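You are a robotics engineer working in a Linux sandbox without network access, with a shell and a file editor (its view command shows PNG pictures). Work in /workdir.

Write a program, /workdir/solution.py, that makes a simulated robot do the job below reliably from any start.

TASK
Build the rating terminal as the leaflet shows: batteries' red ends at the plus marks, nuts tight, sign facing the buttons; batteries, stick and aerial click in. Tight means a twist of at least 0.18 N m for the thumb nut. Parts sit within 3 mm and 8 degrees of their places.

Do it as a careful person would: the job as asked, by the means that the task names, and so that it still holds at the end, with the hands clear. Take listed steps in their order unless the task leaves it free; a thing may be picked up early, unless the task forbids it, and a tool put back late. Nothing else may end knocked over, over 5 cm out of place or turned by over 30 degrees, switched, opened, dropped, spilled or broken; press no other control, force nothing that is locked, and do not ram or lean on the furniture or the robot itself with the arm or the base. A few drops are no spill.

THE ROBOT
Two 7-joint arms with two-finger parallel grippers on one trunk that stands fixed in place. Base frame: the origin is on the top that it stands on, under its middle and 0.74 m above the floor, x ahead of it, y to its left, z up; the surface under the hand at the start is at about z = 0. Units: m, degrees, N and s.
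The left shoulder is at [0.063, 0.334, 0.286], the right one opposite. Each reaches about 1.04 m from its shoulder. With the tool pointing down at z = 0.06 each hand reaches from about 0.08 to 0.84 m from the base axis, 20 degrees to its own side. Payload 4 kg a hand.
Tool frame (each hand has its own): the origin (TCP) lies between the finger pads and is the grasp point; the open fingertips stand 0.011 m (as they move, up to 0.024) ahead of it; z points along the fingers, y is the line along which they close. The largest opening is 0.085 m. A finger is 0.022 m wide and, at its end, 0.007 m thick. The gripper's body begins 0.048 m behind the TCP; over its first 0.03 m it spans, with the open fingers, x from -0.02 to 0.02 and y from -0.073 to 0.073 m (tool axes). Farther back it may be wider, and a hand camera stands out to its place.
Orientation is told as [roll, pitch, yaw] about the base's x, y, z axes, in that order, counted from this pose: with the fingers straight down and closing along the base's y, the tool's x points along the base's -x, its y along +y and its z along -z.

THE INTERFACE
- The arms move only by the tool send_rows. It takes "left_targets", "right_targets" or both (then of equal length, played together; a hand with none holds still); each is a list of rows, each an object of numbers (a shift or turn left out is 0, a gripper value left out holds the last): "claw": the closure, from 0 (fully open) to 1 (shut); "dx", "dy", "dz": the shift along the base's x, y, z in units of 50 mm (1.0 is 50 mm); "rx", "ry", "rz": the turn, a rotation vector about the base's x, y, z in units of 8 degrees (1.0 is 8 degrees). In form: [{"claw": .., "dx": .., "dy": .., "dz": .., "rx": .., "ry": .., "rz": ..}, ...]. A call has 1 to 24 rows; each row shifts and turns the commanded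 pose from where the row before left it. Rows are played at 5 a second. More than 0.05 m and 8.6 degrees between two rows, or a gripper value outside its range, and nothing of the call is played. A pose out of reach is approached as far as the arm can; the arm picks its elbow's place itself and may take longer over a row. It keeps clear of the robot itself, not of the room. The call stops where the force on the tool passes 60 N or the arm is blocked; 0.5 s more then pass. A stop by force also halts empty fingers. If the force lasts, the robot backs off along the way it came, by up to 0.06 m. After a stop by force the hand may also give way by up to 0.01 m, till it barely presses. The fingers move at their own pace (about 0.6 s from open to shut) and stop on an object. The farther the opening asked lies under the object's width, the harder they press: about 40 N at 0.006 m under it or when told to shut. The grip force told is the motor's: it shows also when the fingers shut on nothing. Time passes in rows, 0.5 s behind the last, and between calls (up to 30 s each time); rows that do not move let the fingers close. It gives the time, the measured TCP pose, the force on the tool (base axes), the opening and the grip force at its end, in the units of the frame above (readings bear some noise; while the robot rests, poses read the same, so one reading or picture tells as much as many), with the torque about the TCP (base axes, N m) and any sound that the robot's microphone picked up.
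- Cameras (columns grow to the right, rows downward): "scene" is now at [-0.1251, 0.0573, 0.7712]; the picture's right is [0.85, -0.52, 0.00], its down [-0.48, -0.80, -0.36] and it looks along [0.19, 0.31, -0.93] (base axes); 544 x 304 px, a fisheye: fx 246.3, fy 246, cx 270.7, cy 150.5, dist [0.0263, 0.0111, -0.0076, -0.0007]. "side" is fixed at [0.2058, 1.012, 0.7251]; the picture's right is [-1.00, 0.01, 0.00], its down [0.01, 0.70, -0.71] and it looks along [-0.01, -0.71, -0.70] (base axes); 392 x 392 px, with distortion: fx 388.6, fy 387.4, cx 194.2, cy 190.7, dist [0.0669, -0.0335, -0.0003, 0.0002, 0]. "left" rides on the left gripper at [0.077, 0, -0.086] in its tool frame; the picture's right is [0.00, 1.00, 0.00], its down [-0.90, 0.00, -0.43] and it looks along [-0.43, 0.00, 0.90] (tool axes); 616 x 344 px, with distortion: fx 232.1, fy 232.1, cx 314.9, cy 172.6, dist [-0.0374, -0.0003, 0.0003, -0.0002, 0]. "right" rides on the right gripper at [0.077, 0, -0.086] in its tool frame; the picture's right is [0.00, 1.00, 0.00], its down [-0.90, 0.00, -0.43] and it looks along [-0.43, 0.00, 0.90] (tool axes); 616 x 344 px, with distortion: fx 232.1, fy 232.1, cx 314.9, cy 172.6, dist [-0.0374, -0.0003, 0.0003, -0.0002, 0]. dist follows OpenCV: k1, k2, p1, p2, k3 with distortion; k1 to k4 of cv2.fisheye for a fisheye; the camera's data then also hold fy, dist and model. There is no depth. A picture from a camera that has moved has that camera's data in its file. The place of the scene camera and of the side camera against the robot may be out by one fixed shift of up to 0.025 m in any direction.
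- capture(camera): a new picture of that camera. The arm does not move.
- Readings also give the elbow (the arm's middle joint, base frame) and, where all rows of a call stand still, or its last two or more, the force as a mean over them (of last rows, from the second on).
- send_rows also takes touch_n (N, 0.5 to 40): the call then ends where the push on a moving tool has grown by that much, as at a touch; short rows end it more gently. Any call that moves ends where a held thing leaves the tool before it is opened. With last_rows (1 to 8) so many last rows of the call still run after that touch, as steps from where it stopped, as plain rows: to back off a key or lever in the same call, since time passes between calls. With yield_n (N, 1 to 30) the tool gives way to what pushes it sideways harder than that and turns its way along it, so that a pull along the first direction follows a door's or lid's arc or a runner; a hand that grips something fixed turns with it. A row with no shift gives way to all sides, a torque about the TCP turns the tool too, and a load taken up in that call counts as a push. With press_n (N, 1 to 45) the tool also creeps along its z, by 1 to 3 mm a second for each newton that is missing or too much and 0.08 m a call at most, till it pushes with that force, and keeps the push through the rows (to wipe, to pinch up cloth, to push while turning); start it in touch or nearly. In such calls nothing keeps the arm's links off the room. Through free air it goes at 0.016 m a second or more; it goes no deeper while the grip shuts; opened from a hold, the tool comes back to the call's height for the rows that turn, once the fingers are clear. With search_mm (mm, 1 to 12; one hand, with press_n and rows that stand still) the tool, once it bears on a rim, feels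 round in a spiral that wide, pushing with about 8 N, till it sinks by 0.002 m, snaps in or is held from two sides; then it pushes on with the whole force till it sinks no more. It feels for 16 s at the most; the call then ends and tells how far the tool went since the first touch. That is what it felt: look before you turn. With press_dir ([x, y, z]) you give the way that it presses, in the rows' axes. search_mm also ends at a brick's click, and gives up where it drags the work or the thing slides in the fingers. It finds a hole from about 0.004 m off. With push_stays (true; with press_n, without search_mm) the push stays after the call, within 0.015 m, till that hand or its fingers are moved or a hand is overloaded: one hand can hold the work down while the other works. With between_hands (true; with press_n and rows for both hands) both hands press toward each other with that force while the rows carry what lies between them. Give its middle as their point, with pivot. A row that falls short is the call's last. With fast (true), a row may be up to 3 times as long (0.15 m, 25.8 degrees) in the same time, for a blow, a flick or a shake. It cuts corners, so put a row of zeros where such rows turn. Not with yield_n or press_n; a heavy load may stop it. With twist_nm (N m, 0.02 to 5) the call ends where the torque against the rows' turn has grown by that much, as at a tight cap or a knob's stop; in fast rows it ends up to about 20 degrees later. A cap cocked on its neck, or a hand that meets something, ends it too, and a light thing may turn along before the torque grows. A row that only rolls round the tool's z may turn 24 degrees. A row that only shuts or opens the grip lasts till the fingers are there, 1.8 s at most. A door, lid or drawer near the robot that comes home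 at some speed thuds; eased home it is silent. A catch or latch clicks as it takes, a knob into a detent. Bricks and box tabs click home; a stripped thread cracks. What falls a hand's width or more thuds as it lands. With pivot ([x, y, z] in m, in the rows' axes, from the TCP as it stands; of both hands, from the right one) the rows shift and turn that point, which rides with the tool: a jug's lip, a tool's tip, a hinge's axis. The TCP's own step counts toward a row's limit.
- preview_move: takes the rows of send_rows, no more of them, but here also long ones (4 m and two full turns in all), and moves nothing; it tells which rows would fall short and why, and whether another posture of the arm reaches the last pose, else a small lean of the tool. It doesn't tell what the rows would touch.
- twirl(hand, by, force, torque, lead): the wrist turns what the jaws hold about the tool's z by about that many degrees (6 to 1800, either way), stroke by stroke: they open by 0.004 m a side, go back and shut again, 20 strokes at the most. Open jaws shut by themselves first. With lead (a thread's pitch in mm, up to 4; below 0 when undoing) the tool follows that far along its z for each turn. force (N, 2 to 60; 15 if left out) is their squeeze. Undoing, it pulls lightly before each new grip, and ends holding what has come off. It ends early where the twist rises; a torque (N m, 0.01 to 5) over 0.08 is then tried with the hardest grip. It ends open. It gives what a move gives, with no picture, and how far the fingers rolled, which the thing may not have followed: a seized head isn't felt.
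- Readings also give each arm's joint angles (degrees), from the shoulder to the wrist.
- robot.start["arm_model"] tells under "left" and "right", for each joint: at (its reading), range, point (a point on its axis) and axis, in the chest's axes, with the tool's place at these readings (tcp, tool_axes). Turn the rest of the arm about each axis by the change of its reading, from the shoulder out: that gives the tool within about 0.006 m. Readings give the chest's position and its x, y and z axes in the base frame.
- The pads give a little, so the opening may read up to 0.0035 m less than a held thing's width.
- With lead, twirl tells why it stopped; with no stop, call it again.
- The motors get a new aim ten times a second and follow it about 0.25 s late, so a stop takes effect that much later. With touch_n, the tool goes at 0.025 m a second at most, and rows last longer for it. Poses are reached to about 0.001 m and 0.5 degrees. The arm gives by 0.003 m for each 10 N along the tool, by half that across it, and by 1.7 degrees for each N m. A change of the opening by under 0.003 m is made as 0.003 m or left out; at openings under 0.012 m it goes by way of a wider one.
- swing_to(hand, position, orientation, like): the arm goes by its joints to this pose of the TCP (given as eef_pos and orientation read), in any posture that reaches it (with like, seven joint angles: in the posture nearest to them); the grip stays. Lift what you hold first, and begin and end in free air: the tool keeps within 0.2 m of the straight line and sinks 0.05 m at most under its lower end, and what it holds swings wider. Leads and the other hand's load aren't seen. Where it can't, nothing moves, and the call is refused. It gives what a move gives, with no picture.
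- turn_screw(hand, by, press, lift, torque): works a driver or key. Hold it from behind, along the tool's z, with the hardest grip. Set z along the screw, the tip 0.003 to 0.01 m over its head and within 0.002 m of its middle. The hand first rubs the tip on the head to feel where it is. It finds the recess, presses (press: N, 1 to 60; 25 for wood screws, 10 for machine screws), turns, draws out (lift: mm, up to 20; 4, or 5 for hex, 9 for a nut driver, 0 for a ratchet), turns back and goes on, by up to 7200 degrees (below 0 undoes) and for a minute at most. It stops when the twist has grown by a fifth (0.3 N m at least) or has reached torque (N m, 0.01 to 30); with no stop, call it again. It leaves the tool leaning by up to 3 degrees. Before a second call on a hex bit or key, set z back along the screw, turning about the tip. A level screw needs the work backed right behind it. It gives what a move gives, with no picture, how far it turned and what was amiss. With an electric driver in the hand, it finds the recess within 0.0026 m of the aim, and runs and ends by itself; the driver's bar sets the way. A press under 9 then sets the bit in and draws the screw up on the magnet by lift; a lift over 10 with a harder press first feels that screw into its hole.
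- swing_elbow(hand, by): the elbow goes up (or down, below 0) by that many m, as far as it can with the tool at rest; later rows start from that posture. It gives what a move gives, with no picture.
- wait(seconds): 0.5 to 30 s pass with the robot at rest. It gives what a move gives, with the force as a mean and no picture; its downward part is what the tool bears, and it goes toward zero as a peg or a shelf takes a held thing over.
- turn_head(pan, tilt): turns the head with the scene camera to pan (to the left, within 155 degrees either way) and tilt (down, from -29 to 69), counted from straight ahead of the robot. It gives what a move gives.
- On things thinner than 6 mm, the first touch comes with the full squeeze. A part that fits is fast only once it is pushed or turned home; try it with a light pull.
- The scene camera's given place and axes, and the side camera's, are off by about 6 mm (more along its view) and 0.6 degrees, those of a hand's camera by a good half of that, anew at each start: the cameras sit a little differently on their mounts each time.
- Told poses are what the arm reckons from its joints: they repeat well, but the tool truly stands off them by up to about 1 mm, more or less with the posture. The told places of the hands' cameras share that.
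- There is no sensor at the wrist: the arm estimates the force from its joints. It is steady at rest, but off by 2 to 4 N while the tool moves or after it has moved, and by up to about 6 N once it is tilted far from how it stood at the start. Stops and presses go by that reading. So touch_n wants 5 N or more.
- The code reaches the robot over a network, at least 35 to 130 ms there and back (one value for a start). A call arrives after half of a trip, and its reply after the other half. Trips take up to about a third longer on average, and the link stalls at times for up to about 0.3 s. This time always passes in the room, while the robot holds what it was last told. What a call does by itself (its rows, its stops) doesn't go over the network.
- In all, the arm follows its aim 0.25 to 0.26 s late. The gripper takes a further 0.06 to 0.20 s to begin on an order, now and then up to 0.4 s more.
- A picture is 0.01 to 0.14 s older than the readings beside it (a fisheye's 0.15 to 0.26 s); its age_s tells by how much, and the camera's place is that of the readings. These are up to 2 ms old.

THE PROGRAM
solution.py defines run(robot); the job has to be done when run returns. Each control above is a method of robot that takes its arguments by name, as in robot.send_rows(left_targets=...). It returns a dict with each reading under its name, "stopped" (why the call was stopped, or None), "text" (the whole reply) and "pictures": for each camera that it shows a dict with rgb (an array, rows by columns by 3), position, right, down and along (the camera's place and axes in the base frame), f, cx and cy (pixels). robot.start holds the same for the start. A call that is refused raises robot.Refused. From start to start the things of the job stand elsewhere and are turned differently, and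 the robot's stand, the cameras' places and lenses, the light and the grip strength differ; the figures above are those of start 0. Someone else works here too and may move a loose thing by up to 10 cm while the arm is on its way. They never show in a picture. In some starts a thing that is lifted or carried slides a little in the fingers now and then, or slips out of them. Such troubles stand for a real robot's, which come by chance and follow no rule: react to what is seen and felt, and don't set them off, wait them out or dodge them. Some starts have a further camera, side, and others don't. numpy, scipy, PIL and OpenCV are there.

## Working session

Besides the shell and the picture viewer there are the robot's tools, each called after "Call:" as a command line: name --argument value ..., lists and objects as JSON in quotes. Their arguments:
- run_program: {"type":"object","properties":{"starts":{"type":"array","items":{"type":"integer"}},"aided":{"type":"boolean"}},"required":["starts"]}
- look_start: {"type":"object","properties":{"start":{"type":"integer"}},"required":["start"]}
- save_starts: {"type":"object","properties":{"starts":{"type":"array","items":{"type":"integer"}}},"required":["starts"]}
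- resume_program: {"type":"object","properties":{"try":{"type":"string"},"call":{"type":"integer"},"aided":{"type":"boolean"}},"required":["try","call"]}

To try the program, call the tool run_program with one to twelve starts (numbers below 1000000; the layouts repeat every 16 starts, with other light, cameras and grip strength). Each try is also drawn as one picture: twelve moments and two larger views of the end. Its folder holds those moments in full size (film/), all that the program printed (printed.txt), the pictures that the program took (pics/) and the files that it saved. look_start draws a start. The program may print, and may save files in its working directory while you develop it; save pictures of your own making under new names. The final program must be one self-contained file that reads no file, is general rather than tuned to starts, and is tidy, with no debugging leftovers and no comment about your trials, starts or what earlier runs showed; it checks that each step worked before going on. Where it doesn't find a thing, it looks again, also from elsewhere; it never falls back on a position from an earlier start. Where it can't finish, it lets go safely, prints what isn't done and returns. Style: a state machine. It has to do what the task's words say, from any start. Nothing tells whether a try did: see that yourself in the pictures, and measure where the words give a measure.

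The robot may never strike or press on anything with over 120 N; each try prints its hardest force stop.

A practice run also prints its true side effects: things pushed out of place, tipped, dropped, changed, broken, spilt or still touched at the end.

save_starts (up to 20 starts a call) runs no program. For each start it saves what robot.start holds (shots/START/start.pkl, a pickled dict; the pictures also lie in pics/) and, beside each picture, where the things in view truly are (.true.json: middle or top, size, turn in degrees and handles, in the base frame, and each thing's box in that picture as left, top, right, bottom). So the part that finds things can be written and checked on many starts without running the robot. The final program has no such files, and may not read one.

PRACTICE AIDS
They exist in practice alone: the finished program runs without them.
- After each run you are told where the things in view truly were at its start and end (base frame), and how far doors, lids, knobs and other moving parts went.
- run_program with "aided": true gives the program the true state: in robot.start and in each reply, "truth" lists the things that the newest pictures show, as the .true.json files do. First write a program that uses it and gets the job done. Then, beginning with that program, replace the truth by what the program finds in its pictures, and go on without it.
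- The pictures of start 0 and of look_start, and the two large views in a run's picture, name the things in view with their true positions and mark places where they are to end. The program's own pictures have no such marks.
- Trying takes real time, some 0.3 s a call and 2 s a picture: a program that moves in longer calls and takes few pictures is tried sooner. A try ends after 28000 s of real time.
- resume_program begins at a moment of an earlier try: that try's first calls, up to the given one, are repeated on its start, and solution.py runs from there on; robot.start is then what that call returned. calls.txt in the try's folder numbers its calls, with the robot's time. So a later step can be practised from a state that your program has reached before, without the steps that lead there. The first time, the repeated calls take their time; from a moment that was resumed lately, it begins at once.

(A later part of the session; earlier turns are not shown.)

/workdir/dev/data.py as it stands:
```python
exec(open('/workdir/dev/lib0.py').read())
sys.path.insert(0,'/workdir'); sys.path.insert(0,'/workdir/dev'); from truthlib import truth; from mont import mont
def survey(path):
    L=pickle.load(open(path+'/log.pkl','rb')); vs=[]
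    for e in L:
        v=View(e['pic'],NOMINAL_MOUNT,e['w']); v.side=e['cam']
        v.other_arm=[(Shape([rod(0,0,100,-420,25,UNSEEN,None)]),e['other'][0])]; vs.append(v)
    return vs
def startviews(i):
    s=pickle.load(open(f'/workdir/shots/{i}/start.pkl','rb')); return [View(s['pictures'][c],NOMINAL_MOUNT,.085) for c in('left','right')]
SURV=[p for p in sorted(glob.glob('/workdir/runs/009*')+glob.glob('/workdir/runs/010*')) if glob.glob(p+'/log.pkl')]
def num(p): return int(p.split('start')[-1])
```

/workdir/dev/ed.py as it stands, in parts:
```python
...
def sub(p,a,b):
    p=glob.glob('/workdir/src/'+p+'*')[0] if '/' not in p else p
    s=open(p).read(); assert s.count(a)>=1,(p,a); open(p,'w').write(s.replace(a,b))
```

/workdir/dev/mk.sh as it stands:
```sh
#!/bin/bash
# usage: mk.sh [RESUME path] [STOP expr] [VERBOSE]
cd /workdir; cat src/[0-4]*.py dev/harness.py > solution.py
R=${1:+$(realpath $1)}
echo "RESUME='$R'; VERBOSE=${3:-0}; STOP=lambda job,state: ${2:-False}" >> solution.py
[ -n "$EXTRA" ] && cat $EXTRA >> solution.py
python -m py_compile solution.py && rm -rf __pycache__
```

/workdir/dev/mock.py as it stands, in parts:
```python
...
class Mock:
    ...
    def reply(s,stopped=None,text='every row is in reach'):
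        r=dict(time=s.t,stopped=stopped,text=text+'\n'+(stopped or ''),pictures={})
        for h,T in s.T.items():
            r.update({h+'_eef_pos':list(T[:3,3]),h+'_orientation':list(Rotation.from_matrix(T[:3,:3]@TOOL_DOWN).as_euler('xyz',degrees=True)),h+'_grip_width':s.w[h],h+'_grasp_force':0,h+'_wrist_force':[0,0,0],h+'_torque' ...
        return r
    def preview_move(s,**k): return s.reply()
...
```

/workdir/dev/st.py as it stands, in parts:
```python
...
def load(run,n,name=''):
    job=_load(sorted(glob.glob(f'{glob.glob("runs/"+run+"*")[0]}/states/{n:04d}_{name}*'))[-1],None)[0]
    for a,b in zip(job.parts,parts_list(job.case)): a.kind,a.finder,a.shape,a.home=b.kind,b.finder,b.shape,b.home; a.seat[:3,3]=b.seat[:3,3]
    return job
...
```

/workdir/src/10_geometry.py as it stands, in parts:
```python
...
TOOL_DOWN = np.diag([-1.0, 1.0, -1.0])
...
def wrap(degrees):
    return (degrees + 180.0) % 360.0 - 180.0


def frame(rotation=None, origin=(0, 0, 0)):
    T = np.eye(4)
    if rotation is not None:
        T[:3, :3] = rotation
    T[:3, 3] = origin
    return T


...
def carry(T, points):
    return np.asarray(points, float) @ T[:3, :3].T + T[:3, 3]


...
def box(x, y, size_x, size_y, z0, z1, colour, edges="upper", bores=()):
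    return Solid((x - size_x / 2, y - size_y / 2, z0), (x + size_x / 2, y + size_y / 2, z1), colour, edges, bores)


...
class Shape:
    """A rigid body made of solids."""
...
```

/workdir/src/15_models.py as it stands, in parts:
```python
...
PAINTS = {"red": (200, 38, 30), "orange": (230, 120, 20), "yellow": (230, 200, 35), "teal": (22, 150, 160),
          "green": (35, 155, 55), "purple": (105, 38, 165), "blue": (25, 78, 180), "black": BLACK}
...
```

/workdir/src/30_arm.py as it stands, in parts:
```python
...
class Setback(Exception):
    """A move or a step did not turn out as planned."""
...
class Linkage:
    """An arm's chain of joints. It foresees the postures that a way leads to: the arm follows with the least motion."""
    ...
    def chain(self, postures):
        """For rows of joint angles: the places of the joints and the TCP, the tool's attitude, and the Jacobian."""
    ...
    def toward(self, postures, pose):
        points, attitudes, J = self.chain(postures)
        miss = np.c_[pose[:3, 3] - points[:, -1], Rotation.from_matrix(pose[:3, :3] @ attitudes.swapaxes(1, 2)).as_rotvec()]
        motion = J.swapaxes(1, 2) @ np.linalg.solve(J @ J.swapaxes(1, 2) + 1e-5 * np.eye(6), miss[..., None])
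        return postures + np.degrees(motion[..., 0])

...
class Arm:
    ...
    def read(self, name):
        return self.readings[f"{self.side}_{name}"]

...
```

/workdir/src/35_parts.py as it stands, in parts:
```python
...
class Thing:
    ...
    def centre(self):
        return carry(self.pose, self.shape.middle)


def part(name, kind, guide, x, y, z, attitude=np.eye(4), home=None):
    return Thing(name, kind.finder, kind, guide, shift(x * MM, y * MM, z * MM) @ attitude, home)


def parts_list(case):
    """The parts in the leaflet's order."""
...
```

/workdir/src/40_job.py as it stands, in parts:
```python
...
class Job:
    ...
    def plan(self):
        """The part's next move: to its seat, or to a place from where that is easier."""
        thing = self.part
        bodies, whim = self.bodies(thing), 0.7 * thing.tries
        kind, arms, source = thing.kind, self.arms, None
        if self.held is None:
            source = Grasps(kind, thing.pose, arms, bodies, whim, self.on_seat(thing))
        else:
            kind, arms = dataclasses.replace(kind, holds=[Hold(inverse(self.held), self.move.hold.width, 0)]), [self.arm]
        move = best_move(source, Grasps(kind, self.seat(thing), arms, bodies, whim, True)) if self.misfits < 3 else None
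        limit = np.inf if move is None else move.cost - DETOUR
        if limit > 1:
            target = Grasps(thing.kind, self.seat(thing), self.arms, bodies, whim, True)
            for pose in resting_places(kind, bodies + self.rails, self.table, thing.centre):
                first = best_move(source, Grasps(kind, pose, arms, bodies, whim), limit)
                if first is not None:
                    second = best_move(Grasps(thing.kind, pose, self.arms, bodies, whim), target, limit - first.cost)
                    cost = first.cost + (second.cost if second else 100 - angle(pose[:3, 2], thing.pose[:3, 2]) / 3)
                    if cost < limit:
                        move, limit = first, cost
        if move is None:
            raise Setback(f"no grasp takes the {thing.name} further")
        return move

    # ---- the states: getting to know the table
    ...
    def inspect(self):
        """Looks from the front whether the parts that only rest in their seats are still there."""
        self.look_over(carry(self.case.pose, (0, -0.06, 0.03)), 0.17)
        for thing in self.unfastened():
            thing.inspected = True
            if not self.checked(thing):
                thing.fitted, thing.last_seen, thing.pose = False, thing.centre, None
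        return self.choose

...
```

```bash
cd /workdir; cat src/20_vision.py src/25_finding.py | tail -c +29501; cat dev/harness.py; cat dev/st.py; cat dev/ed.py
```

```text
# ======================= dev harness (not part of the final program)
import pickle, sys, types, io, os, glob, time
_G=globals(); _m=types.ModuleType('sol'); _m.__dict__.update(_G); sys.modules['sol']=_m
for _v in list(_G.values()):
    if isinstance(_v,type) and _v.__module__==__name__: _v.__module__='sol'
np.set_printoptions(precision=2,suppress=True,linewidth=200)
_LOG=open('log.txt','w')
_ELB=open('elbow.txt','w')
def log(*a): print(*a,file=_LOG,flush=True)
def _consts():
    c={}
    for k,v in _G.items():
        if isinstance(v,(Shape,Flat,Small,Kind)): c[k]=v
    return c
class _Spy:
    def __init__(s,r): s._r=r; s.start=r.start; s.Refused=r.Refused; s.n=0; s.t=r.start['time']; s.last=None; s.j={}; s.bad=0; s.truth=r.start.get('truth')
    def __getattr__(s,name):
        def f(**k):
            s.n+=1
            try: r=getattr(s._r,name)(**k)
            except s.Refused as e: log('   REFUSED',name,e); raise
            s.t=r.get('time',s.t)
            s.j={a:r.get(a+'_joint angles',s.j.get(a)) for a in('left','right')}
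            if name!='capture': print(s.n,name,*[(a[0],r[a+'_elbow'],s.j[a]) for a in ('left','right')],file=_ELB,flush=True)
            if r.get('truth'): s.truth=r['truth']
            if name=='capture': s.last=s.n; return r
            extra=[l for l in r['text'].split('\n') if l and not l.startswith(('left joints','right joints','left_','right_','chest','head','time','truth','every row'))]
            extra=[l.split(';')[0].replace('the force on the tool changed by as much as was asked','TOUCH') if 'as was asked' in l else l for l in extra]
            opt={a:b for a,b in k.items() if not a.endswith('targets') and a!='press_dir'}
            h=k.get('hand') or ('left' if 'left_targets' in k else 'right')
            rows=k.get(h+'_targets',[]); claw=rows and 'claw' in rows[-1]
            if name=='preview_move':
                s.bad+=bool(extra)
                if extra and s.bad%10==1: log(f'   #{s.n} preview({s.bad})',str(extra)[str(extra).find('('):][:90],s.j.get(h))
            elif name=='swing_to' and not extra: log(f'   #{s.n} swing {h[0]}',np.round(k['like']),np.round(np.array(s.j[h])-k['like']),np.round((np.array(r[h+'_eef_pos'])-k['position'])*1e3,1))
            elif name=='twirl': log(f'   #{s.n} twirl',round(k['by']),'z',r[h+'_eef_pos'][2],*extra,s.j[h])
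            elif _STATE=='tighten' and not extra: print(round(r[h+'_torque'][2],2),end=' ',file=_LOG)
            elif extra or (opt and _STATE!='pick') or (claw and rows[-1]['claw']>.99) or VERBOSE:
                log(f'   #{s.n} {s.t} {h[0]} {name if name!="send_rows" else len(rows)}',opt,'z',round(r[h+'_eef_pos'][2]*1e3,1),'F',r[h+'_wrist_force'],*([np.array(r[h+'_eef_pos'][:2])*1e3,'M',r[h+'_torque']] if VERBOSE else []),'w',r[h+'_grip_width'],r[h+'_grasp_force'],*extra,*([r[h+'_joint angles']] if VERBOSE else []))
            return r
        return f
def _save(job,state):
    if state.__name__ not in SAVE: return
    ids={id(v):k for k,v in _consts().items()}; ids[id(job.robot)]='ROBOT'
    class P(pickle.Pickler):
        def persistent_id(s,o): return ids.get(id(o))
    os.makedirs('states',exist_ok=True)
    tones={id(v):v.__dict__.pop('tones',None) for v in job.views}
    for v in job.views: v.rgb=v.rgb.astype(np.uint8)
    P(open(f'states/{job.robot.n:04d}_{state.__name__}.pkl','wb')).dump((job,state.__name__,job.robot.n))
    for v in job.views:
        v.rgb=v.rgb.astype(np.float32)
        if tones[id(v)] is not None: v.tones=tones[id(v)]
def _load(path,robot):
    c=dict(_consts(),ROBOT=robot)
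    class U(pickle.Unpickler):
        def persistent_load(s,k): return c[k]
        def find_class(s,m,n): return _G[n] if n in _G and m=='sol' else super().find_class(m,n)
    job,name,n=U(open(path,'rb')).load()
    for v in job.views: v.rgb=v.rgb.astype(np.float32)
    return job,name,n
SAVE=('survey','calibrate','find_parts','choose','pick','align','insert','tighten','release','finish','inspect','recover','push_home')
_fit=fit; _refit=refit; _SPY=None; _STATE=''
def refit(views,shape,T,others,leeway,about=None):
    T2,q=_refit(views,shape,T,others,leeway,about)
    A=about if about is not None else frame(None,carry(T,shape.middle)); d=to_twist(inverse(A)@T2@inverse(T)@A)
    if _SPY: log(f'     fit#{_SPY.last} {"held" if about is not None else "seat" if leeway is SETTLED else "guide"} q={q:.2f} d',np.round(d[:3]*1e3,1),np.round(np.degrees(d[3:]),1))
    return T2,q
def _truth(job,t):
    if t is None or t.pose is None: return ''
    c=carry(t.pose,t.shape.middle); s=f'{c*1e3} tip{angle(t.pose[:3,2],EZ):.0f}'
    tr=job.robot.truth
    if tr:
        x=min(tr,key=lambda x:length(c-x['centre'])); s+=f' | {x["name"]} {np.round((x["centre"]-c)*1e3,1)} t{x["tilt"]}'
    return s
def run(robot):
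    global _SPY,_STATE
    _SPY=spy=_Spy(robot)
    if RESUME and robot.start['time']>0:
        job,name,spy.n=_load(RESUME,spy); state=getattr(job,name); job.left.readings.update({k:v for k,v in robot.start.items() if k!='pictures'})
        fresh=parts_list(job.case)
        for k,v in Job(spy).__dict__.items(): job.__dict__.setdefault(k,v)
        for t in job.things: t.__dict__.setdefault('last_seen',None)
        if job.arm is None: job.arm=job.right
        for a,b in zip(job.parts,fresh):
            a.kind,a.finder,a.shape,a.home=b.kind,b.finder,b.shape,b.home; a.seat[:3,3]=b.seat[:3,3]
    else:
        job=Job(spy); state=job.rise
    while state is not None:
        _STATE=state.__name__; _save(job,state); t0=time.process_time()
        if STOP(job,state): break
        if _STATE not in('choose','bring','align'): log(f'[{spy.n} t={spy.t}] {_STATE}',job.part.name if job.part and _STATE in('approach','seek') else '',_truth(job,job.part) if _STATE in('pick',) else '',f'short {job.short()*1e3:.1f}' if _STATE in('insert','release','tighten') and job.held is not None else '')
        if _STATE=='pick': m=job.move; log('     move',m.arm.side,'seat' if np.allclose(m.goal,job.seat(job.part)) else f'STAGE {m.goal[:3,3]*1e3}',f'cost {m.cost:.1f} tilt {angle(m.pick.tool[:3,2],-EZ):.0f},{angle(m.place.tool[:3,2],-EZ):.0f} open {m.pick.opening*1e3:.0f},{m.place.opening*1e3:.0f}',np.array(m.arm.postures([m.place.tool])).ravel())
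        f0=job.failed; state=job.step(state)
        if job.failed is not f0 and job.failed: log('  !! SETBACK',job.failed)
        if _STATE=='find_parts':
            for t in job.things: log('    ',t.name,_truth(job,t))
        if _STATE=='calibrate':
            for a in job.arms: d=to_twist(inverse(NOMINAL_MOUNT)@a.mount); log('    ',a.side,d[:3]*1e3,np.degrees(d[3:]),a.offset*1e3)
        if time.process_time()-t0>4: log(f'     cpu {time.process_time()-t0:.0f}')
    print('fitted',sum(t.fitted for t in job.parts),'time',spy.t)
# load a saved state offline:  job=load('runs/012_start0', 74)
import glob,sys,os
_cwd=os.getcwd(); os.makedirs('/tmp/st',exist_ok=True); os.chdir('/tmp/st'); __name__='dev'
for f in sorted(glob.glob('/workdir/src/*.py'))+['/workdir/dev/harness.py']: exec(compile(open(f).read(),f,'exec'))
os.chdir('/workdir'); sys.path.insert(0,'dev'); from mont import mont
import json
fit=_fit
def load(run,n,name=''):
    job=_load(sorted(glob.glob(f'{glob.glob("runs/"+run+"*")[0]}/states/{n:04d}_{name}*'))[-1],None)[0]
    for a,b in zip(job.parts,parts_list(job.case)): a.kind,a.finder,a.shape,a.home=b.kind,b.finder,b.shape,b.home; a.seat[:3,3]=b.seat[:3,3]
    return job
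def picfile(run,n):
    d=glob.glob("runs/"+run+"*")[0]; caps=[int(l.split()[0]) for l in open(d+'/calls.txt') if 'capture' in l]
    fs=sorted((f for f in glob.glob(d+'/pics/*.png') if not os.path.basename(f).startswith('000_')),key=lambda f:int(os.path.basename(f).split('_')[0]))
    return fs[caps.index(n)-len(caps)]
def pic(run,n,job,w=None):
    f=picfile(run,n); p=json.load(open(f[:-3]+'json')); p['rgb']=cv2.imread(f)[:,:,::-1].copy()
    a=job.left if 'left' in f else job.right; v=View(p,a.mount,a.width if w is None else w,a.offset); return v
def overlay(v,items,others=(),s=3,size=None,centre=None):
    im=cv2.resize(np.clip(v.rgb,0,255).astype(np.uint8)[:,:,::-1],None,fx=s,fy=s,interpolation=cv2.INTER_CUBIC).copy()
    for (sh,T),col in zip(items,[(255,0,255),(0,255,0),(255,255,0),(0,255,255)]*9):
        e=Edges(v,sh,T,[b for b in list(others)+list(items) if b[1] is not T]+v.hiding)
        for p in v.project(carry(T,e.points)): cv2.circle(im,tuple(np.round((p*s+(s-1)/2)*8).astype(int)),7,col,-1,cv2.LINE_AA,3)
    if size:
        c=v.project(carry(items[0][1],items[0][0].middle) if centre is None else centre)*s; im=cv2.getRectSubPix(im,(size*s,size*s),(float(round(c[0])),float(round(c[1]))))
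    return im
import glob
def sub(p,a,b):
    p=glob.glob('/workdir/src/'+p+'*')[0] if '/' not in p else p
    s=open(p).read(); assert s.count(a)>=1,(p,a); open(p,'w').write(s.replace(a,b))
```

```bash
cd /workdir; dev/mk.sh; tail -2 solution.py
```

```text
    print('fitted',sum(t.fitted for t in job.parts),'time',spy.t)
RESUME=''; VERBOSE=0; STOP=lambda job,state: False
```

Call:
run_program --starts '[1,3,12,15]' --aided true

```text
start 1: the program crashed; ended at 2 s after 3 calls; force stops 0; side effects: none; picture: runs/028_start1/film.png
truly, at the start (base frame, m): terminal case middle [0.245, 0.266, 0.022], turned -88.0 degrees; switch board middle [0.308, 0.558, 0.02], turned -116.0 degrees; face plate middle [0.203, 0.642, 0.024], turned -112.0 degrees; one-star button middle [0.083, -0.002, 0.015], turned 107.0 degrees; two-star button middle [0.226, 0.083, 0.02], turned -93.0 degrees; three-star button middle [0.101, -0.161, 0.015], turned -85.0 degrees; four-star button middle [0.224, 0.033, 0.02], turned -93.0 degrees; five-star button middle [0.222, -0.017, 0.02], turned -93.0 degrees; counter sign middle [0.386, -0.024, 0.05], turned -93.0 degrees; battery middle [0.122, 0.116, 0.007], turned -52.0 degrees; battery middle [0.455, -0.046, 0.007], turned 30.0 degrees; battery middle [0.345, 0.069, 0.019], turned -97.0 degrees; thumb nut middle [0.296, 0.056, 0.019], turned -142.0 degrees; thumb nut middle [0.232, -0.11, 0.019], turned -101.0 degrees; memory stick middle [0.381, 0.066, 0.025], turned -93.0 degrees; aerial middle [0.372, -0.114, 0.052], turned -93.0 degrees
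truly, at the end (base frame, m): terminal case middle [0.245, 0.266, 0.022], turned -88.0 degrees; switch board middle [0.308, 0.558, 0.02], turned -116.0 degrees; face plate middle [0.203, 0.642, 0.024], turned -112.0 degrees; one-star button middle [0.083, -0.002, 0.015], turned 107.0 degrees; two-star button middle [0.226, 0.083, 0.02], turned -93.0 degrees; three-star button middle [0.101, -0.161, 0.015], turned -85.0 degrees; four-star button middle [0.224, 0.033, 0.02], turned -93.0 degrees; five-star button middle [0.222, -0.017, 0.02], turned -93.0 degrees; counter sign middle [0.386, -0.024, 0.05], turned -93.0 degrees; battery middle [0.122, 0.116, 0.007], turned -52.0 degrees; battery middle [0.455, -0.046, 0.007], turned 30.0 degrees; battery middle [0.345, 0.069, 0.019], turned -97.0 degrees; thumb nut middle [0.296, 0.056, 0.019], turned -142.0 degrees; thumb nut middle [0.232, -0.11, 0.019], turned -101.0 degrees; memory stick middle [0.381, 0.066, 0.025], turned -93.0 degrees; aerial middle [0.372, -0.114, 0.052], turned -93.0 degrees
Traceback (most recent call last):
  File "solution.py", line 2124, in run
    f0=job.failed; state=job.step(state)
                         ~~~~~~~~^^^^^^^
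  File "solution.py", line 2018, in step
    return state()
  File "solution.py", line 1727, in survey
    self.look_everywhere(0.05 * bool(self.case.tries))
    ~~~~~~~~~~~~~~~~~~~~^^^^^^^^^^^^^^^^^^^^^^^^^^^^^^
  File "solution.py", line 1675, in look_everywhere
    self.use(arm)
    ~~~~~~~~^^^^^
  File "solution.py", line 1633, in use
    self.park(self.arm)
    ~~~~~~~~~^^^^^^^^^^
  File "solution.py", line 1628, in park
    arm.travel(self.parking(arm), self.bodies() + self.other(arm).bodies)
    ~~~~~~~~~~^^^^^^^^^^^^^^^^^^^^^^^^^^^^^^^^^^^^^^^^^^^^^^^^^^^^^^^^^^^
  File "solution.py", line 1302, in travel
    if self.set_elbow(way + list(onward), bodies) and self.can_follow(way + list(onward)):
                                                      ~~~~~~~~~~~~~~~^^^^^^^^^^^^^^^^^^^^
  File "solution.py", line 1263, in can_follow
    return "every row is in reach" in self.robot.preview_move(**{f"{self.side}_targets": rows})["text"]
                                      ~~~~~~~~~~~~~~~~~~~~~~~^^^^^^^^^^^^^^^^^^^^^^^^^^^^^^^^^^
  File "solution.py", line 2054, in f
    if name!='capture': print(s.n,name,*[(a[0],r[a+'_elbow'],s.j[a]) for a in ('left','right')],file=_ELB,flush=True)
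                                               ~^^^^^^^^^^^^
KeyError: 'left_elbow'

start 3: the program crashed; ended at 2 s after 3 calls; force stops 0; side effects: none; picture: runs/028_start3/film.png
truly, at the start (base frame, m): terminal case middle [0.242, 0.405, 0.022], turned -100.0 degrees; switch board middle [0.396, 0.703, 0.02], turned -89.0 degrees; face plate middle [0.209, 0.75, 0.025], turned -172.0 degrees; one-star button middle [0.215, 0.025, 0.02], turned -90.0 degrees; two-star button middle [0.107, 0.253, 0.015], turned 16.0 degrees; three-star button middle [0.088, -0.053, 0.015], turned -139.0 degrees; four-star button middle [0.215, 0.125, 0.02], turned -90.0 degrees; five-star button middle [0.025, 0.151, 0.015], turned 33.0 degrees; counter sign middle [0.38, 0.075, 0.05], turned -90.0 degrees; battery middle [0.412, 0.267, 0.007], turned -107.0 degrees; battery middle [0.368, 0.337, 0.007], turned -83.0 degrees; battery middle [0.452, 0.032, 0.007], turned -25.0 degrees; thumb nut middle [0.323, 0.12, 0.019], turned -90.0 degrees; thumb nut middle [0.326, -0.021, 0.019], turned -106.0 degrees; memory stick middle [0.37, 0.165, 0.025], turned -90.0 degrees; aerial middle [0.37, -0.015, 0.052], turned -90.0 degrees
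truly, at the end (base frame, m): terminal case middle [0.242, 0.405, 0.022], turned -100.0 degrees; switch board middle [0.396, 0.703, 0.02], turned -89.0 degrees; face plate middle [0.209, 0.75, 0.025], turned -172.0 degrees; one-star button middle [0.215, 0.025, 0.02], turned -90.0 degrees; two-star button middle [0.107, 0.253, 0.015], turned 16.0 degrees; three-star button middle [0.088, -0.053, 0.015], turned -139.0 degrees; four-star button middle [0.215, 0.125, 0.02], turned -90.0 degrees; five-star button middle [0.025, 0.151, 0.015], turned 33.0 degrees; counter sign middle [0.38, 0.075, 0.05], turned -90.0 degrees; battery middle [0.412, 0.267, 0.007], turned -107.0 degrees; battery middle [0.368, 0.337, 0.007], turned -83.0 degrees; battery middle [0.452, 0.032, 0.007], turned -25.0 degrees; thumb nut middle [0.323, 0.12, 0.019], turned -90.0 degrees; thumb nut middle [0.326, -0.021, 0.019], turned -106.0 degrees; memory stick middle [0.37, 0.165, 0.025], turned -90.0 degrees; aerial middle [0.37, -0.015, 0.052], turned -90.0 degrees
Traceback (most recent call last):
  File "solution.py", line 2124, in run
    f0=job.failed; state=job.step(state)
                         ~~~~~~~~^^^^^^^
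  File "solution.py", line 2018, in step
    return state()
  File "solution.py", line 1727, in survey
    self.look_everywhere(0.05 * bool(self.case.tries))
    ~~~~~~~~~~~~~~~~~~~~^^^^^^^^^^^^^^^^^^^^^^^^^^^^^^
  File "solution.py", line 1675, in look_everywhere
    self.use(arm)
    ~~~~~~~~^^^^^
  File "solution.py", line 1633, in use
    self.park(self.arm)
    ~~~~~~~~~^^^^^^^^^^
  File "solution.py", line 1628, in park
    arm.travel(self.parking(arm), self.bodies() + self.other(arm).bodies)
    ~~~~~~~~~~^^^^^^^^^^^^^^^^^^^^^^^^^^^^^^^^^^^^^^^^^^^^^^^^^^^^^^^^^^^
  File "solution.py", line 1302, in travel
    if self.set_elbow(way + list(onward), bodies) and self.can_follow(way + list(onward)):
                                                      ~~~~~~~~~~~~~~~^^^^^^^^^^^^^^^^^^^^
  File "solution.py", line 1263, in can_follow
    return "every row is in reach" in self.robot.preview_move(**{f"{self.side}_targets": rows})["text"]
                                      ~~~~~~~~~~~~~~~~~~~~~~~^^^^^^^^^^^^^^^^^^^^^^^^^^^^^^^^^^
  File "solution.py", line 2054, in f
    if name!='capture': print(s.n,name,*[(a[0],r[a+'_elbow'],s.j[a]) for a in ('left','right')],file=_ELB,flush=True)
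                                               ~^^^^^^^^^^^^
KeyError: 'left_elbow'

start 12: the program crashed; ended at 2 s after 3 calls; force stops 0; side effects: none; picture: runs/028_start12/film.png
truly, at the start (base frame, m): terminal case middle [0.255, 0.341, 0.022], turned 180.0 degrees; switch board middle [0.265, 0.623, 0.02], turned -91.0 degrees; face plate middle [0.097, 0.599, 0.024], turned -75.0 degrees; one-star button middle [0.215, 0.025, 0.02], turned -90.0 degrees; two-star button middle [0.205, 0.217, 0.015], turned -27.0 degrees; three-star button middle [0.121, -0.041, 0.015], turned 144.0 degrees; four-star button middle [0.135, 0.187, 0.015], turned -16.0 degrees; five-star button middle [0.035, 0.079, 0.015], turned -98.0 degrees; counter sign middle [0.38, 0.075, 0.05], turned -90.0 degrees; battery middle [0.253, -0.09, 0.007], turned 42.0 degrees; battery middle [0.425, 0.103, 0.007], turned 106.0 degrees; battery middle [0.441, -0.023, 0.007], turned 30.0 degrees; thumb nut middle [0.323, 0.095, 0.019], turned 21.0 degrees; thumb nut middle [0.306, -0.022, 0.019], turned 116.0 degrees; memory stick middle [0.37, 0.165, 0.025], turned -90.0 degrees; aerial middle [0.37, -0.015, 0.052], turned -90.0 degrees
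truly, at the end (base frame, m): terminal case middle [0.255, 0.341, 0.022], turned 180.0 degrees; switch board middle [0.265, 0.623, 0.02], turned -91.0 degrees; face plate middle [0.097, 0.599, 0.024], turned -75.0 degrees; one-star button middle [0.215, 0.025, 0.02], turned -90.0 degrees; two-star button middle [0.205, 0.217, 0.015], turned -27.0 degrees; three-star button middle [0.121, -0.041, 0.015], turned 144.0 degrees; four-star button middle [0.135, 0.187, 0.015], turned -16.0 degrees; five-star button middle [0.035, 0.079, 0.015], turned -98.0 degrees; counter sign middle [0.38, 0.075, 0.05], turned -90.0 degrees; battery middle [0.253, -0.09, 0.007], turned 42.0 degrees; battery middle [0.425, 0.103, 0.007], turned 106.0 degrees; battery middle [0.441, -0.023, 0.007], turned 30.0 degrees; thumb nut middle [0.323, 0.095, 0.019], turned 21.0 degrees; thumb nut middle [0.306, -0.022, 0.019], turned 116.0 degrees; memory stick middle [0.37, 0.165, 0.025], turned -90.0 degrees; aerial middle [0.37, -0.015, 0.052], turned -90.0 degrees
Traceback (most recent call last):
  File "solution.py", line 2124, in run
    f0=job.failed; state=job.step(state)
                         ~~~~~~~~^^^^^^^
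  File "solution.py", line 2018, in step
    return state()
  File "solution.py", line 1727, in survey
    self.look_everywhere(0.05 * bool(self.case.tries))
    ~~~~~~~~~~~~~~~~~~~~^^^^^^^^^^^^^^^^^^^^^^^^^^^^^^
  File "solution.py", line 1675, in look_everywhere
    self.use(arm)
    ~~~~~~~~^^^^^
  File "solution.py", line 1633, in use
    self.park(self.arm)
    ~~~~~~~~~^^^^^^^^^^
  File "solution.py", line 1628, in park
    arm.travel(self.parking(arm), self.bodies() + self.other(arm).bodies)
    ~~~~~~~~~~^^^^^^^^^^^^^^^^^^^^^^^^^^^^^^^^^^^^^^^^^^^^^^^^^^^^^^^^^^^
  File "solution.py", line 1302, in travel
    if self.set_elbow(way + list(onward), bodies) and self.can_follow(way + list(onward)):
                                                      ~~~~~~~~~~~~~~~^^^^^^^^^^^^^^^^^^^^
  File "solution.py", line 1263, in can_follow
    return "every row is in reach" in self.robot.preview_move(**{f"{self.side}_targets": rows})["text"]
                                      ~~~~~~~~~~~~~~~~~~~~~~~^^^^^^^^^^^^^^^^^^^^^^^^^^^^^^^^^^
  File "solution.py", line 2054, in f
    if name!='capture': print(s.n,name,*[(a[0],r[a+'_elbow'],s.j[a]) for a in ('left','right')],file=_ELB,flush=True)
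                                               ~^^^^^^^^^^^^
KeyError: 'left_elbow'

start 15: the program crashed; ended at 5 s after 5 calls; force stops 0; side effects: none; picture: runs/028_start15/film.png
truly, at the start (base frame, m): terminal case middle [0.273, 0.259, 0.022], turned -86.0 degrees; switch board middle [0.383, 0.571, 0.02], turned -95.0 degrees; face plate middle [0.23, 0.583, 0.024], turned 85.0 degrees; one-star button middle [0.094, -0.006, 0.015], turned -46.0 degrees; two-star button middle [0.232, 0.062, 0.02], turned -91.0 degrees; three-star button middle [0.113, -0.105, 0.015], turned -22.0 degrees; four-star button middle [0.053, 0.117, 0.015], turned -28.0 degrees; five-star button middle [0.231, -0.038, 0.02], turned -91.0 degrees; counter sign middle [0.396, -0.039, 0.05], turned -91.0 degrees; battery middle [0.147, 0.14, 0.007], turned -147.0 degrees; battery middle [0.393, 0.233, 0.007], turned -17.0 degrees; battery middle [0.39, 0.175, 0.007], turned -48.0 degrees; thumb nut middle [0.34, 0.006, 0.019], turned -91.0 degrees; thumb nut middle [0.339, -0.084, 0.019], turned -91.0 degrees; memory stick middle [0.387, 0.051, 0.025], turned -91.0 degrees; aerial middle [0.386, -0.129, 0.052], turned -91.0 degrees
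truly, at the end (base frame, m): terminal case middle [0.273, 0.259, 0.022], turned -86.0 degrees; switch board middle [0.383, 0.571, 0.02], turned -95.0 degrees; face plate middle [0.23, 0.583, 0.024], turned 85.0 degrees; one-star button middle [0.094, -0.006, 0.015], turned -46.0 degrees; two-star button middle [0.232, 0.062, 0.02], turned -91.0 degrees; three-star button middle [0.113, -0.105, 0.015], turned -22.0 degrees; four-star button middle [0.053, 0.117, 0.015], turned -28.0 degrees; five-star button middle [0.231, -0.038, 0.02], turned -91.0 degrees; counter sign middle [0.396, -0.039, 0.05], turned -91.0 degrees; battery middle [0.147, 0.14, 0.007], turned -147.0 degrees; battery middle [0.393, 0.233, 0.007], turned -17.0 degrees; battery middle [0.39, 0.175, 0.007], turned -48.0 degrees; thumb nut middle [0.34, 0.006, 0.019], turned -91.0 degrees; thumb nut middle [0.339, -0.084, 0.019], turned -91.0 degrees; memory stick middle [0.387, 0.051, 0.025], turned -91.0 degrees; aerial middle [0.386, -0.129, 0.052], turned -91.0 degrees
Traceback (most recent call last):
  File "solution.py", line 2124, in run
    f0=job.failed; state=job.step(state)
                         ~~~~~~~~^^^^^^^
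  File "solution.py", line 2018, in step
    return state()
  File "solution.py", line 1727, in survey
    self.look_everywhere(0.05 * bool(self.case.tries))
    ~~~~~~~~~~~~~~~~~~~~^^^^^^^^^^^^^^^^^^^^^^^^^^^^^^
  File "solution.py", line 1675, in look_everywhere
    self.use(arm)
    ~~~~~~~~^^^^^
  File "solution.py", line 1633, in use
    self.park(self.arm)
    ~~~~~~~~~^^^^^^^^^^
  File "solution.py", line 1628, in park
    arm.travel(self.parking(arm), self.bodies() + self.other(arm).bodies)
    ~~~~~~~~~~^^^^^^^^^^^^^^^^^^^^^^^^^^^^^^^^^^^^^^^^^^^^^^^^^^^^^^^^^^^
  File "solution.py", line 1302, in travel
    if self.set_elbow(way + list(onward), bodies) and self.can_follow(way + list(onward)):
                                                      ~~~~~~~~~~~~~~~^^^^^^^^^^^^^^^^^^^^
  File "solution.py", line 1263, in can_follow
    return "every row is in reach" in self.robot.preview_move(**{f"{self.side}_targets": rows})["text"]
                                      ~~~~~~~~~~~~~~~~~~~~~~~^^^^^^^^^^^^^^^^^^^^^^^^^^^^^^^^^^
  File "solution.py", line 2054, in f
    if name!='capture': print(s.n,name,*[(a[0],r[a+'_elbow'],s.j[a]) for a in ('left','right')],file=_ELB,flush=True)
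                                               ~^^^^^^^^^^^^
KeyError: 'left_elbow'
```

```bash
cd /workdir; cat dev/mock.py; cat runs/028_start15/log.txt; ls shots/3
```

```text
# crude kinematic stand-in for the robot, to catch program errors offline
import sys,os,runpy
exec(open('/workdir/dev/p1.py').read().split("if __name__")[0])
class Refused(Exception): pass
class Mock:
    Refused=Refused
    def __init__(s,i):
        s.case,s.parts,s.tray=scene(i); s0=pickle.load(open(f'/workdir/shots/{i}/start.pkl','rb')); s.pic=s0['pictures']['left']; s.t=0
        s.T={h:pointing(s0[h+'_eef_pos'],0) for h in('left','right')}; s.w={h:.085 for h in s.T}; s.hold={}; s.start=s.reply(); s.n=0; s.events={}
        s.rays=None
    def reply(s,stopped=None,text='every row is in reach'):
        r=dict(time=s.t,stopped=stopped,text=text+'\n'+(stopped or ''),pictures={})
        for h,T in s.T.items():
            r.update({h+'_eef_pos':list(T[:3,3]),h+'_orientation':list(Rotation.from_matrix(T[:3,:3]@TOOL_DOWN).as_euler('xyz',degrees=True)),h+'_grip_width':s.w[h],h+'_grasp_force':0,h+'_wrist_force':[0,0,0],h+'_torque':[0,0,0],h+'_elbow':[0.1,.33 if h=='left' else -.33,.7],h+'_joint angles':[0]*7})
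        return r
    def preview_move(s,**k): return s.reply()
    def wait(s,**k): return s.reply()
    def floor(s,p):
        for q in parts_list(s.case):
            g=s.case.pose@q.seat
            if q.name==p.name and length((g-p.pose)[:2,3])<.004: return g[2,3]-p.pose[2,3]
        return levels([(TRAY,s.tray)],p.pose[:3,3])[0]-carry(p.pose,p.shape.corners)[:,2].min()
    def send_rows(s,**k):
        h='left' if 'left_targets' in k else 'right'; text=''; stopped=None
        for r in k[h+'_targets']:
            s.t+=.2; T=s.T[h]; g=lambda *a:np.array([r.get(x,0) for x in a],float)
            assert length(g('dx','dy','dz'))<=(3 if k.get('fast') else 1) and length(g('rx','ry','rz'))<=(3.2 if k.get('fast') else 1.075) or (length(g('rx','ry','rz'))<=3 and abs(unit(g('rx','ry','rz'))@T[:3,2])>.999),r
            s.T[h]=frame(Rotation.from_rotvec(g('rx','ry','rz')*8,degrees=True).as_matrix()@T[:3,:3],T[:3,3]+g('dx','dy','dz')*.05-(.003*EZ if 'press_n' in k else 0))
            if h in s.hold:
                p,H=s.hold[h]; p.pose=s.T[h]@H; d=s.floor(p)
                if d>1e-4 and ('touch_n' in k or 'press_n' in k):
                    s.T[h]=moved(s.T[h],d*EZ); p.pose=s.T[h]@H; text='heard: snap'
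                    if 'touch_n' in k: stopped='changed by as much as was asked'; break
            if 'claw' in r:
                w=(1-r['claw'])*.085
                if w>s.w[h]: s.hold.pop(h,None)
                else:
                    for p in s.parts:
                        q=carry(inverse(s.T[h])@p.pose,p.shape.balls(.002)[:,:3]); q=q[(abs(q[:,0])<.011)&(q[:,2]<fingertip(w+.02))&(q[:,2]>-.015)&(abs(q[:,1])<s.w[h]/2+.001)]
                        if len(q) and np.ptp(q[:,1])>w:
                            w=np.ptp(q[:,1]); H=inverse(s.T[h])@p.pose; H[1,3]-=(q[:,1].max()+q[:,1].min())/2; s.hold[h]=(p,H); p.pose=s.T[h]@H
                s.w[h]=w
        s.n+=1
        if s.n in s.events: stopped=s.events[s.n](s,h) or stopped
        return s.reply(stopped,text)
    def twirl(s,**k): s.hold.clear(); s.w[k['hand']]+=.008; return s.reply(text='twist')
    def capture(s,camera):
        C=s.T[camera]@NOMINAL_MOUNT; p=dict(s.pic,position=C[:3,3],right=C[:3,0],down=C[:3,1],along=C[:3,2]); v=View(p,NOMINAL_MOUNT,s.w[camera])
        if s.rays is None: s.rays=v.rays(np.stack(np.meshgrid(np.arange(616.),np.arange(344.)),-1).reshape(-1,2))@C[:3,:3]
        b=[(TRUNK,np.eye(4)),(TRAY,s.tray),(CASE,s.case.pose),(Shape([box(0,-100,3000,200,0,1500,WHITE)]),shift(0,-.55,0)),(Shape([box(0,100,3000,200,0,1,GREY)]),shift(0,.95,0)),
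           (Shape([box(0,95,430,190,0,20,WHITE)]),level(.5,.2,0,-88)),(finger_shape(s.w[camera],True),s.T[camera])]+[(q.shape,q.pose) for q in s.parts]
        b+=[(Shape([patch(x+20,16,2.6,9,FLOOR,(235,60,50)) for x in BAYS]),s.case.pose)]
        p['rgb']=cv2.GaussianBlur(cast(b,C[:3,3],s.rays@C[:3,:3].T)[1].reshape(344,616,3),(0,0),.8).astype(np.uint8)
        r=s.reply(); r['pictures']={camera:p}; return r
if __name__=='__main__':
    os.makedirs('/tmp/mock',exist_ok=True); os.chdir('/tmp/mock'); m=Mock(int(sys.argv[1]))
    if sys.argv[2:]: exec(sys.argv[2])
    runpy.run_path('/workdir/solution.py')['run'](m)
[0 t=0.0] rise   
[2 t=2.1] survey   
   #3 swing l [  46.   12.   69.   94.  -12.   82. -156.] [-2. -1. -3.  0.  1. -0. -1.] [-0.1 -0.4 -0.5]
   #4 swing l [  52.   17.   82.   94.  -17.   84. -149.] [ 0. -0. -0.  0.  0. -0. -0.] [-0.4  0.2  0.4]
pics
start.pkl
```

```bash
cd /workdir; sed -n 1,40p dev/p1.py | cut -c1-260; python - <<'E'
import pickle
s=pickle.load(open('shots/3/start.pkl','rb'))
print([k for k in s])
E
```

```text
exec(open('/workdir/dev/data.py').read())
import time
NAMES=dict(zip(BUTTON_COLOURS,('one','two','three','four','five')))
def scene(i):
    tr=truth(i); case=Thing('case',CASE_FINDER); parts=parts_list(case); used=[]
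    def get(n):
        t=[t for t in tr if n in t['name'] and t not in used][0]; used.append(t); return t
    t=get('case'); case.pose=level(*(np.array(t['centre'])-carry(turn(EZ,t['yaw']),(0,0,0)))[:2],0,t['yaw'])
    for p in parts:
        n=NAMES[p.name.split()[0]] if 'button' in p.name else p.name; t=get(n); A=turn(EZ,t['yaw'])
        if n=='battery': A=A@turn(EY,90)
        if n=='thumb nut' and t['tilt']>60: A=A@turn(EX,90)
        p.pose=moved(A,np.array(t['centre'])-carry(A,p.shape.middle))
    tray=moved(parts[-1].pose,(0,0,0))@shift(0,-.087,0); tray[2,3]=0
    return case,parts,tray
class R(dict):
    def __missing__(s,k): return [0,0,0]
if __name__=='__main__':
  arms=[Arm(None,R(),s) for s in('left','right')]
  for i in map(int,sys.argv[1:] or range(16)):
    case,parts,tray=scene(i); out=[]; t0=time.time()
    for p in parts:
        bodies=[(TRUNK,np.eye(4)),(TRAY,tray),(CASE,case.pose)]+[(q.shape,q.pose) for q in parts if q is not p]
        goal=case.pose@p.seat; m=best_move(Grasps(p.kind,p.pose,arms,bodies),Grasps(p.kind,goal,arms,bodies,2.5))
        out.append(p.name.split()[0][:3]+('=NONE' if m is None else f"{m.arm.side[0].upper()}{m.cost:.0f}"+(f"/{angle(m.pick.tool[:3,2],-EZ):.0f},{angle(m.place.tool[:3,2],-EZ):.0f}" if angle(m.pick.tool[:3,2],-EZ)>5 else '')))
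        p.pose=goal
    print(i,' '.join(out),round(time.time()-t0,1))
['stopped', 'text', 'time', 'left_eef_pos', 'left_orientation', 'left_wrist_force', 'left_torque', 'left_grip_width', 'left_grasp_force', 'left_joint angles', 'left_elbow', 'right_eef_pos', 'right_orientation', 'right_wrist_force', 'right_torque', 'right_grip_width', 'right_grasp_force', 'right_joint angles', 'right_elbow', 'chest position', 'chest axes', 'head pan, tilt', 'pictures', 'arm_model']
```

```bash
cd /workdir; python - <<'E'
exec(open('dev/ed.py').read())
sub('dev/harness.py',"if name!='capture': print(s.n","if name not in('capture','preview_move'): print(s.n")
sub('dev/mock.py',"s.start=s.reply(); s.n=0",
 "s.q={h:np.array(s0[h+'_joint angles'],float) for h in s.T}; s.L={h:Linkage(s0['arm_model'][h],s0['chest position']) for h in s.T}; s.tq=0; s.turns=0; s.start=dict(s.reply(),**{k:s0[k] for k in('arm_model','chest position')}); s.n=0")
sub('dev/mock.py',"h+'_torque':[0,0,0],h+'_elbow':[0.1,.33 if h=='left' else -.33,.7],h+'_joint angles':[0]*7}","h+'_torque':[0,0,s.tq*(s.w[h]<.03)],h+'_elbow':list(s.L[h].chain(s.q[h][None])[0][0,3].round(3)),h+'_joint angles':list(s.q[h].round(1))}")
sub('dev/mock.py',"    def preview_move(s,**k): return s.reply()","""    def preview_move(s,**k): return dict(text='every row is in reach',stopped=None)
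    def track(s,h):
        for _ in range(2): s.q[h]=s.L[h].toward(s.q[h][None],s.T[h])[0]
    def swing_to(s,hand,position,orientation,like):
        s.T[hand]=frame(Rotation.from_euler('xyz',orientation,degrees=True).as_matrix()@TOOL_DOWN,position); s.q[hand]=np.array(like,float)
        for _ in range(30):
            d=s.L[hand].toward(s.q[hand][None],s.T[hand])[0]-s.q[hand]; s.q[hand]+=d*min(1,15/(np.abs(d).max()+1e-9))
        s.q[hand]=wrap(s.q[hand]); s.t+=1
        if hand in s.hold: p,H=s.hold[hand]; p.pose=s.T[hand]@H
        return s.reply()""")
sub('dev/mock.py',"            if h in s.hold:\n","            s.track(h)\n            if h in s.hold:\n")
sub('dev/mock.py',"s.hold.clear(); s.w[k['hand']]+=.008; return s.reply(text='twist')","s.hold.clear(); s.turns+=k['by']/360; st=s.turns>6; s.turns*=not st; s.tq=.4*st; return dict(s.reply('twist' if st else None),**{'fingers rolled':k['by']})")
E
dev/mk.sh; time python dev/mock.py 3 2>&1 | tail; cat /tmp/mock/log.txt | grep -v "fit#" | head -60
```

```text
Not done: sign (no grasp takes the sign further).
fitted 14 time 293.79999999999274
[0 t=0] rise   
[2 t=0.8] survey   
   #12 swing r [125.   3.  52. 107.  10.  68. -77.] [-0.  0. -0. -0.  0.  0. -0.] [0. 0. 0.]
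   #13 swing r [137.   3.  65. 108.   9.  67. -75.] [ 0.  0. -0. -0. -0. -0.  0.] [0. 0. 0.]
   #14 swing r [150.   7.  83. 108.   5.  67. -70.] [-0.  0.  0.  0.  0. -0.  0.] [0. 0. 0.]
   #15 swing r [154.  13.  93. 108.  -3.  67. -60.] [-0. -0. -0. -0.  0.  0.  0.] [0. 0. 0.]
   #16 swing r [151.  24. 102. 108. -15.  70. -45.] [-0. -0.  0. -0. -0. -0.  0.] [0. 0. 0.]
   #23 swing r [138.  19. 148. 121. -13.  64.  15.] [-0.  0. -0. -0. -0. -0. -0.] [0. 0. 0.]
   #36 swing l [  5. -10. -14. 118.   2.  61. -20.] [ 0.  0. -0.  0. -0. -0. -0.] [0. 0. 0.]
   #37 swing l [ 19. -10.  -4. 118.   4.  61. -24.] [-0.  0. -0.  0.  0. -0. -0.] [0. 0. 0.]
   #38 swing l [ 32. -11.   7. 118.   7.  61. -28.] [-0.  0.  0.  0.  0. -0. -0.] [0. 0. 0.]
   #39 swing l [ 50. -12.  22. 119.  11.  62. -33.] [-0. -0. -0.  0. -0.  0.  0.] [0. 0. 0.]
     cpu 11
[42 t=27.999999999999968] calibrate   
   #44 swing l [ 44. -18. -18. 122.   5.  69. -63.] [ 0.  0.  0. -0. -0. -0.  0.] [0. 0. 0.]
   #45 swing l [ 26. -20. -29. 122.  -0.  69. -54.] [ 0.  0.  0. -0.  0.  0.  0.] [0. 0. 0.]
   #46 swing l [ 12. -23. -35. 122.  -5.  69. -45.] [ 0. -0. -0.  0.  0.  0. -0.] [0. 0. 0.]
   #51 swing l [ 15.   7.  37. 138.  -8.  36. 126.] [ 0.  0.  0.  0. -0.  0.  0.] [0. 0. 0.]
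   #52 swing l [  3.   7.  24. 137.  -5.  36. 122.] [ 0. -0. -0.  0.  0. -0. -0.] [0. 0. 0.]
   #53 swing l [ -9.   7.  11. 137.  -2.  36. 119.] [ 0. -0. -0. -0.  0. -0.  0.] [0. 0. 0.]
   #68 swing r [124.   4. 125. 104.  -4.  78.  11.] [-0. -0. -0. -0.  0. -0. -0.] [0. 0. 0.]
   #69 swing r [111.   7. 114. 105.  -7.  79.  15.] [ 0.  0.  0.  0.  0. -0. -0.] [0. 0. 0.]
   #74 swing r [  89.   58.   41.   51.  -34.   80. -102.] [-0.  0.  0.  0. -0. -0. -0.] [0. 0. 0.]
   #75 swing r [  85.   56.   28.   51.  -23.   78. -107.] [-0.  0. -0.  0.  0.  0.  0.] [0. 0. 0.]
   #76 swing r [  80.   55.   15.   50.  -13.   76. -112.] [ 0.  0.  0. -0.  0. -0. -0.] [0. 0. 0.]
     left [-0.01 -0.04 -0.07] [-0.02  0.   -0.  ] [ 0.    0.   -0.14]
     right [-0.01 -0.01 -0.06] [-0.01  0.   -0.02] [ 0.04 -0.03 -0.11]
     cpu 10
[87 t=62.20000000000028] find_parts   
     tray [292.71  74.97  14.03] tip0
     case [242.03 404.97  22.  ] tip0
     battery [411.87 266.92   6.72] tip90
     battery [367.92 336.88   6.77] tip90
     battery [451.87  32.01   6.93] tip90
     switch board [395.93 702.96  19.94] tip0
     red button [215.06  24.96  19.78] tip0
     orange button [106.93 252.9   14.98] tip0
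     yellow button [ 87.93 -53.08  14.85] tip0
     teal button [215.08 124.84  19.43] tip0
     green button [ 25.09 150.98  15.02] tip0
     face plate [208.81 750.07  24.86] tip0
     thumb nut [326.03 -20.99  18.99] tip0
     thumb nut [322.88 120.05  18.8 ] tip0
     memory stick [370.03 164.95  24.69] tip0
     aerial [369.97 -14.95  51.44] tip0
     sign [380.02  75.03  49.53] tip180
     cpu 15
[87 t=62.20000000000028] approach battery  
[96 t=69.80000000000038] pick  [412.01 267.03   6.92] tip90 
     move left seat cost 0.7 tilt 0,0 open 26,26 [ 0.27 11.78 49.55]
   #102 72.00000000000041 l 1 {} z 26.0 F [0, 0, 0] w 0.013892054188103724 0
[112 t=74.80000000000045] insert   short 10.0
   #113 76.40000000000047 l 10 {'touch_n': 6} z 38.0 F [0, 0, 0] w 0.013892054188103724 0 heard: snap changed by as much as was asked
[113 t=76.40000000000047] release   short -0.3
[115 t=77.20000000000049] approach battery  
[124 t=83.60000000000058] pick  [368.09 337.04   6.87] tip90 
     move right seat cost 1.0 tilt 15,15 open 26,26 [ 0.68 53.84  8.56]
   #130 85.80000000000061 r 1 {} z 28.0 F [0, 0, 0] w 0.013906110691961305 0
[140 t=88.20000000000064] insert   short 10.0
   #141 89.80000000000067 r 10 {'touch_n': 6} z 40.0 F [0, 0, 0] w 0.013906110691961305 0 heard: snap changed by as much as was asked
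real	1m16.705s
user	1m48.857s
sys	0m0.668s
```

```bash
cd /workdir; python - <<'E'
exec(open('dev/ed.py').read())
sub('dev/mock.py',"        p['rgb']=cv2","        b+=[(Shape([box(x,-2.05,7,0.1,60,68,PAINTS['yellow']) for x in range(-24,25,12)]),s.parts[-1].pose)]\n        p['rgb']=cv2")
sub('35',"""        return carry(self.pose, self.shape.middle)


def part""","""        return carry(self.pose, self.shape.middle)

    def lose(self):
        \"\"\"Marks it as something that has to be looked for, around where it was.\"\"\"
        self.last_seen, self.pose, self.fitted = self.centre, None, False


def part""")
sub('40',"thing.fitted, thing.last_seen, thing.pose = False, thing.centre, None","thing.lose()")
sub('40',"""        if move is None:
            raise Setback(f"no grasp""","""        if move is None:
            if self.held is None:
                thing.lose()
            raise Setback(f"no grasp""")
E
dev/mk.sh; for i in 1 12; do (mkdir -p /tmp/mock$i; sed "s#/tmp/mock#/tmp/mock$i#g" dev/mock.py > /tmp/mock$i/m.py; python /tmp/mock$i/m.py $i 2>&1 | tail -5; grep -c swing /tmp/mock$i/log.txt; grep SETB /tmp/mock$i/log.txt) & done; wait
```

```text
Still running in the background as job /tmp/bash_jobs.1000/1e4eeb707f7d (pid 5012).
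```

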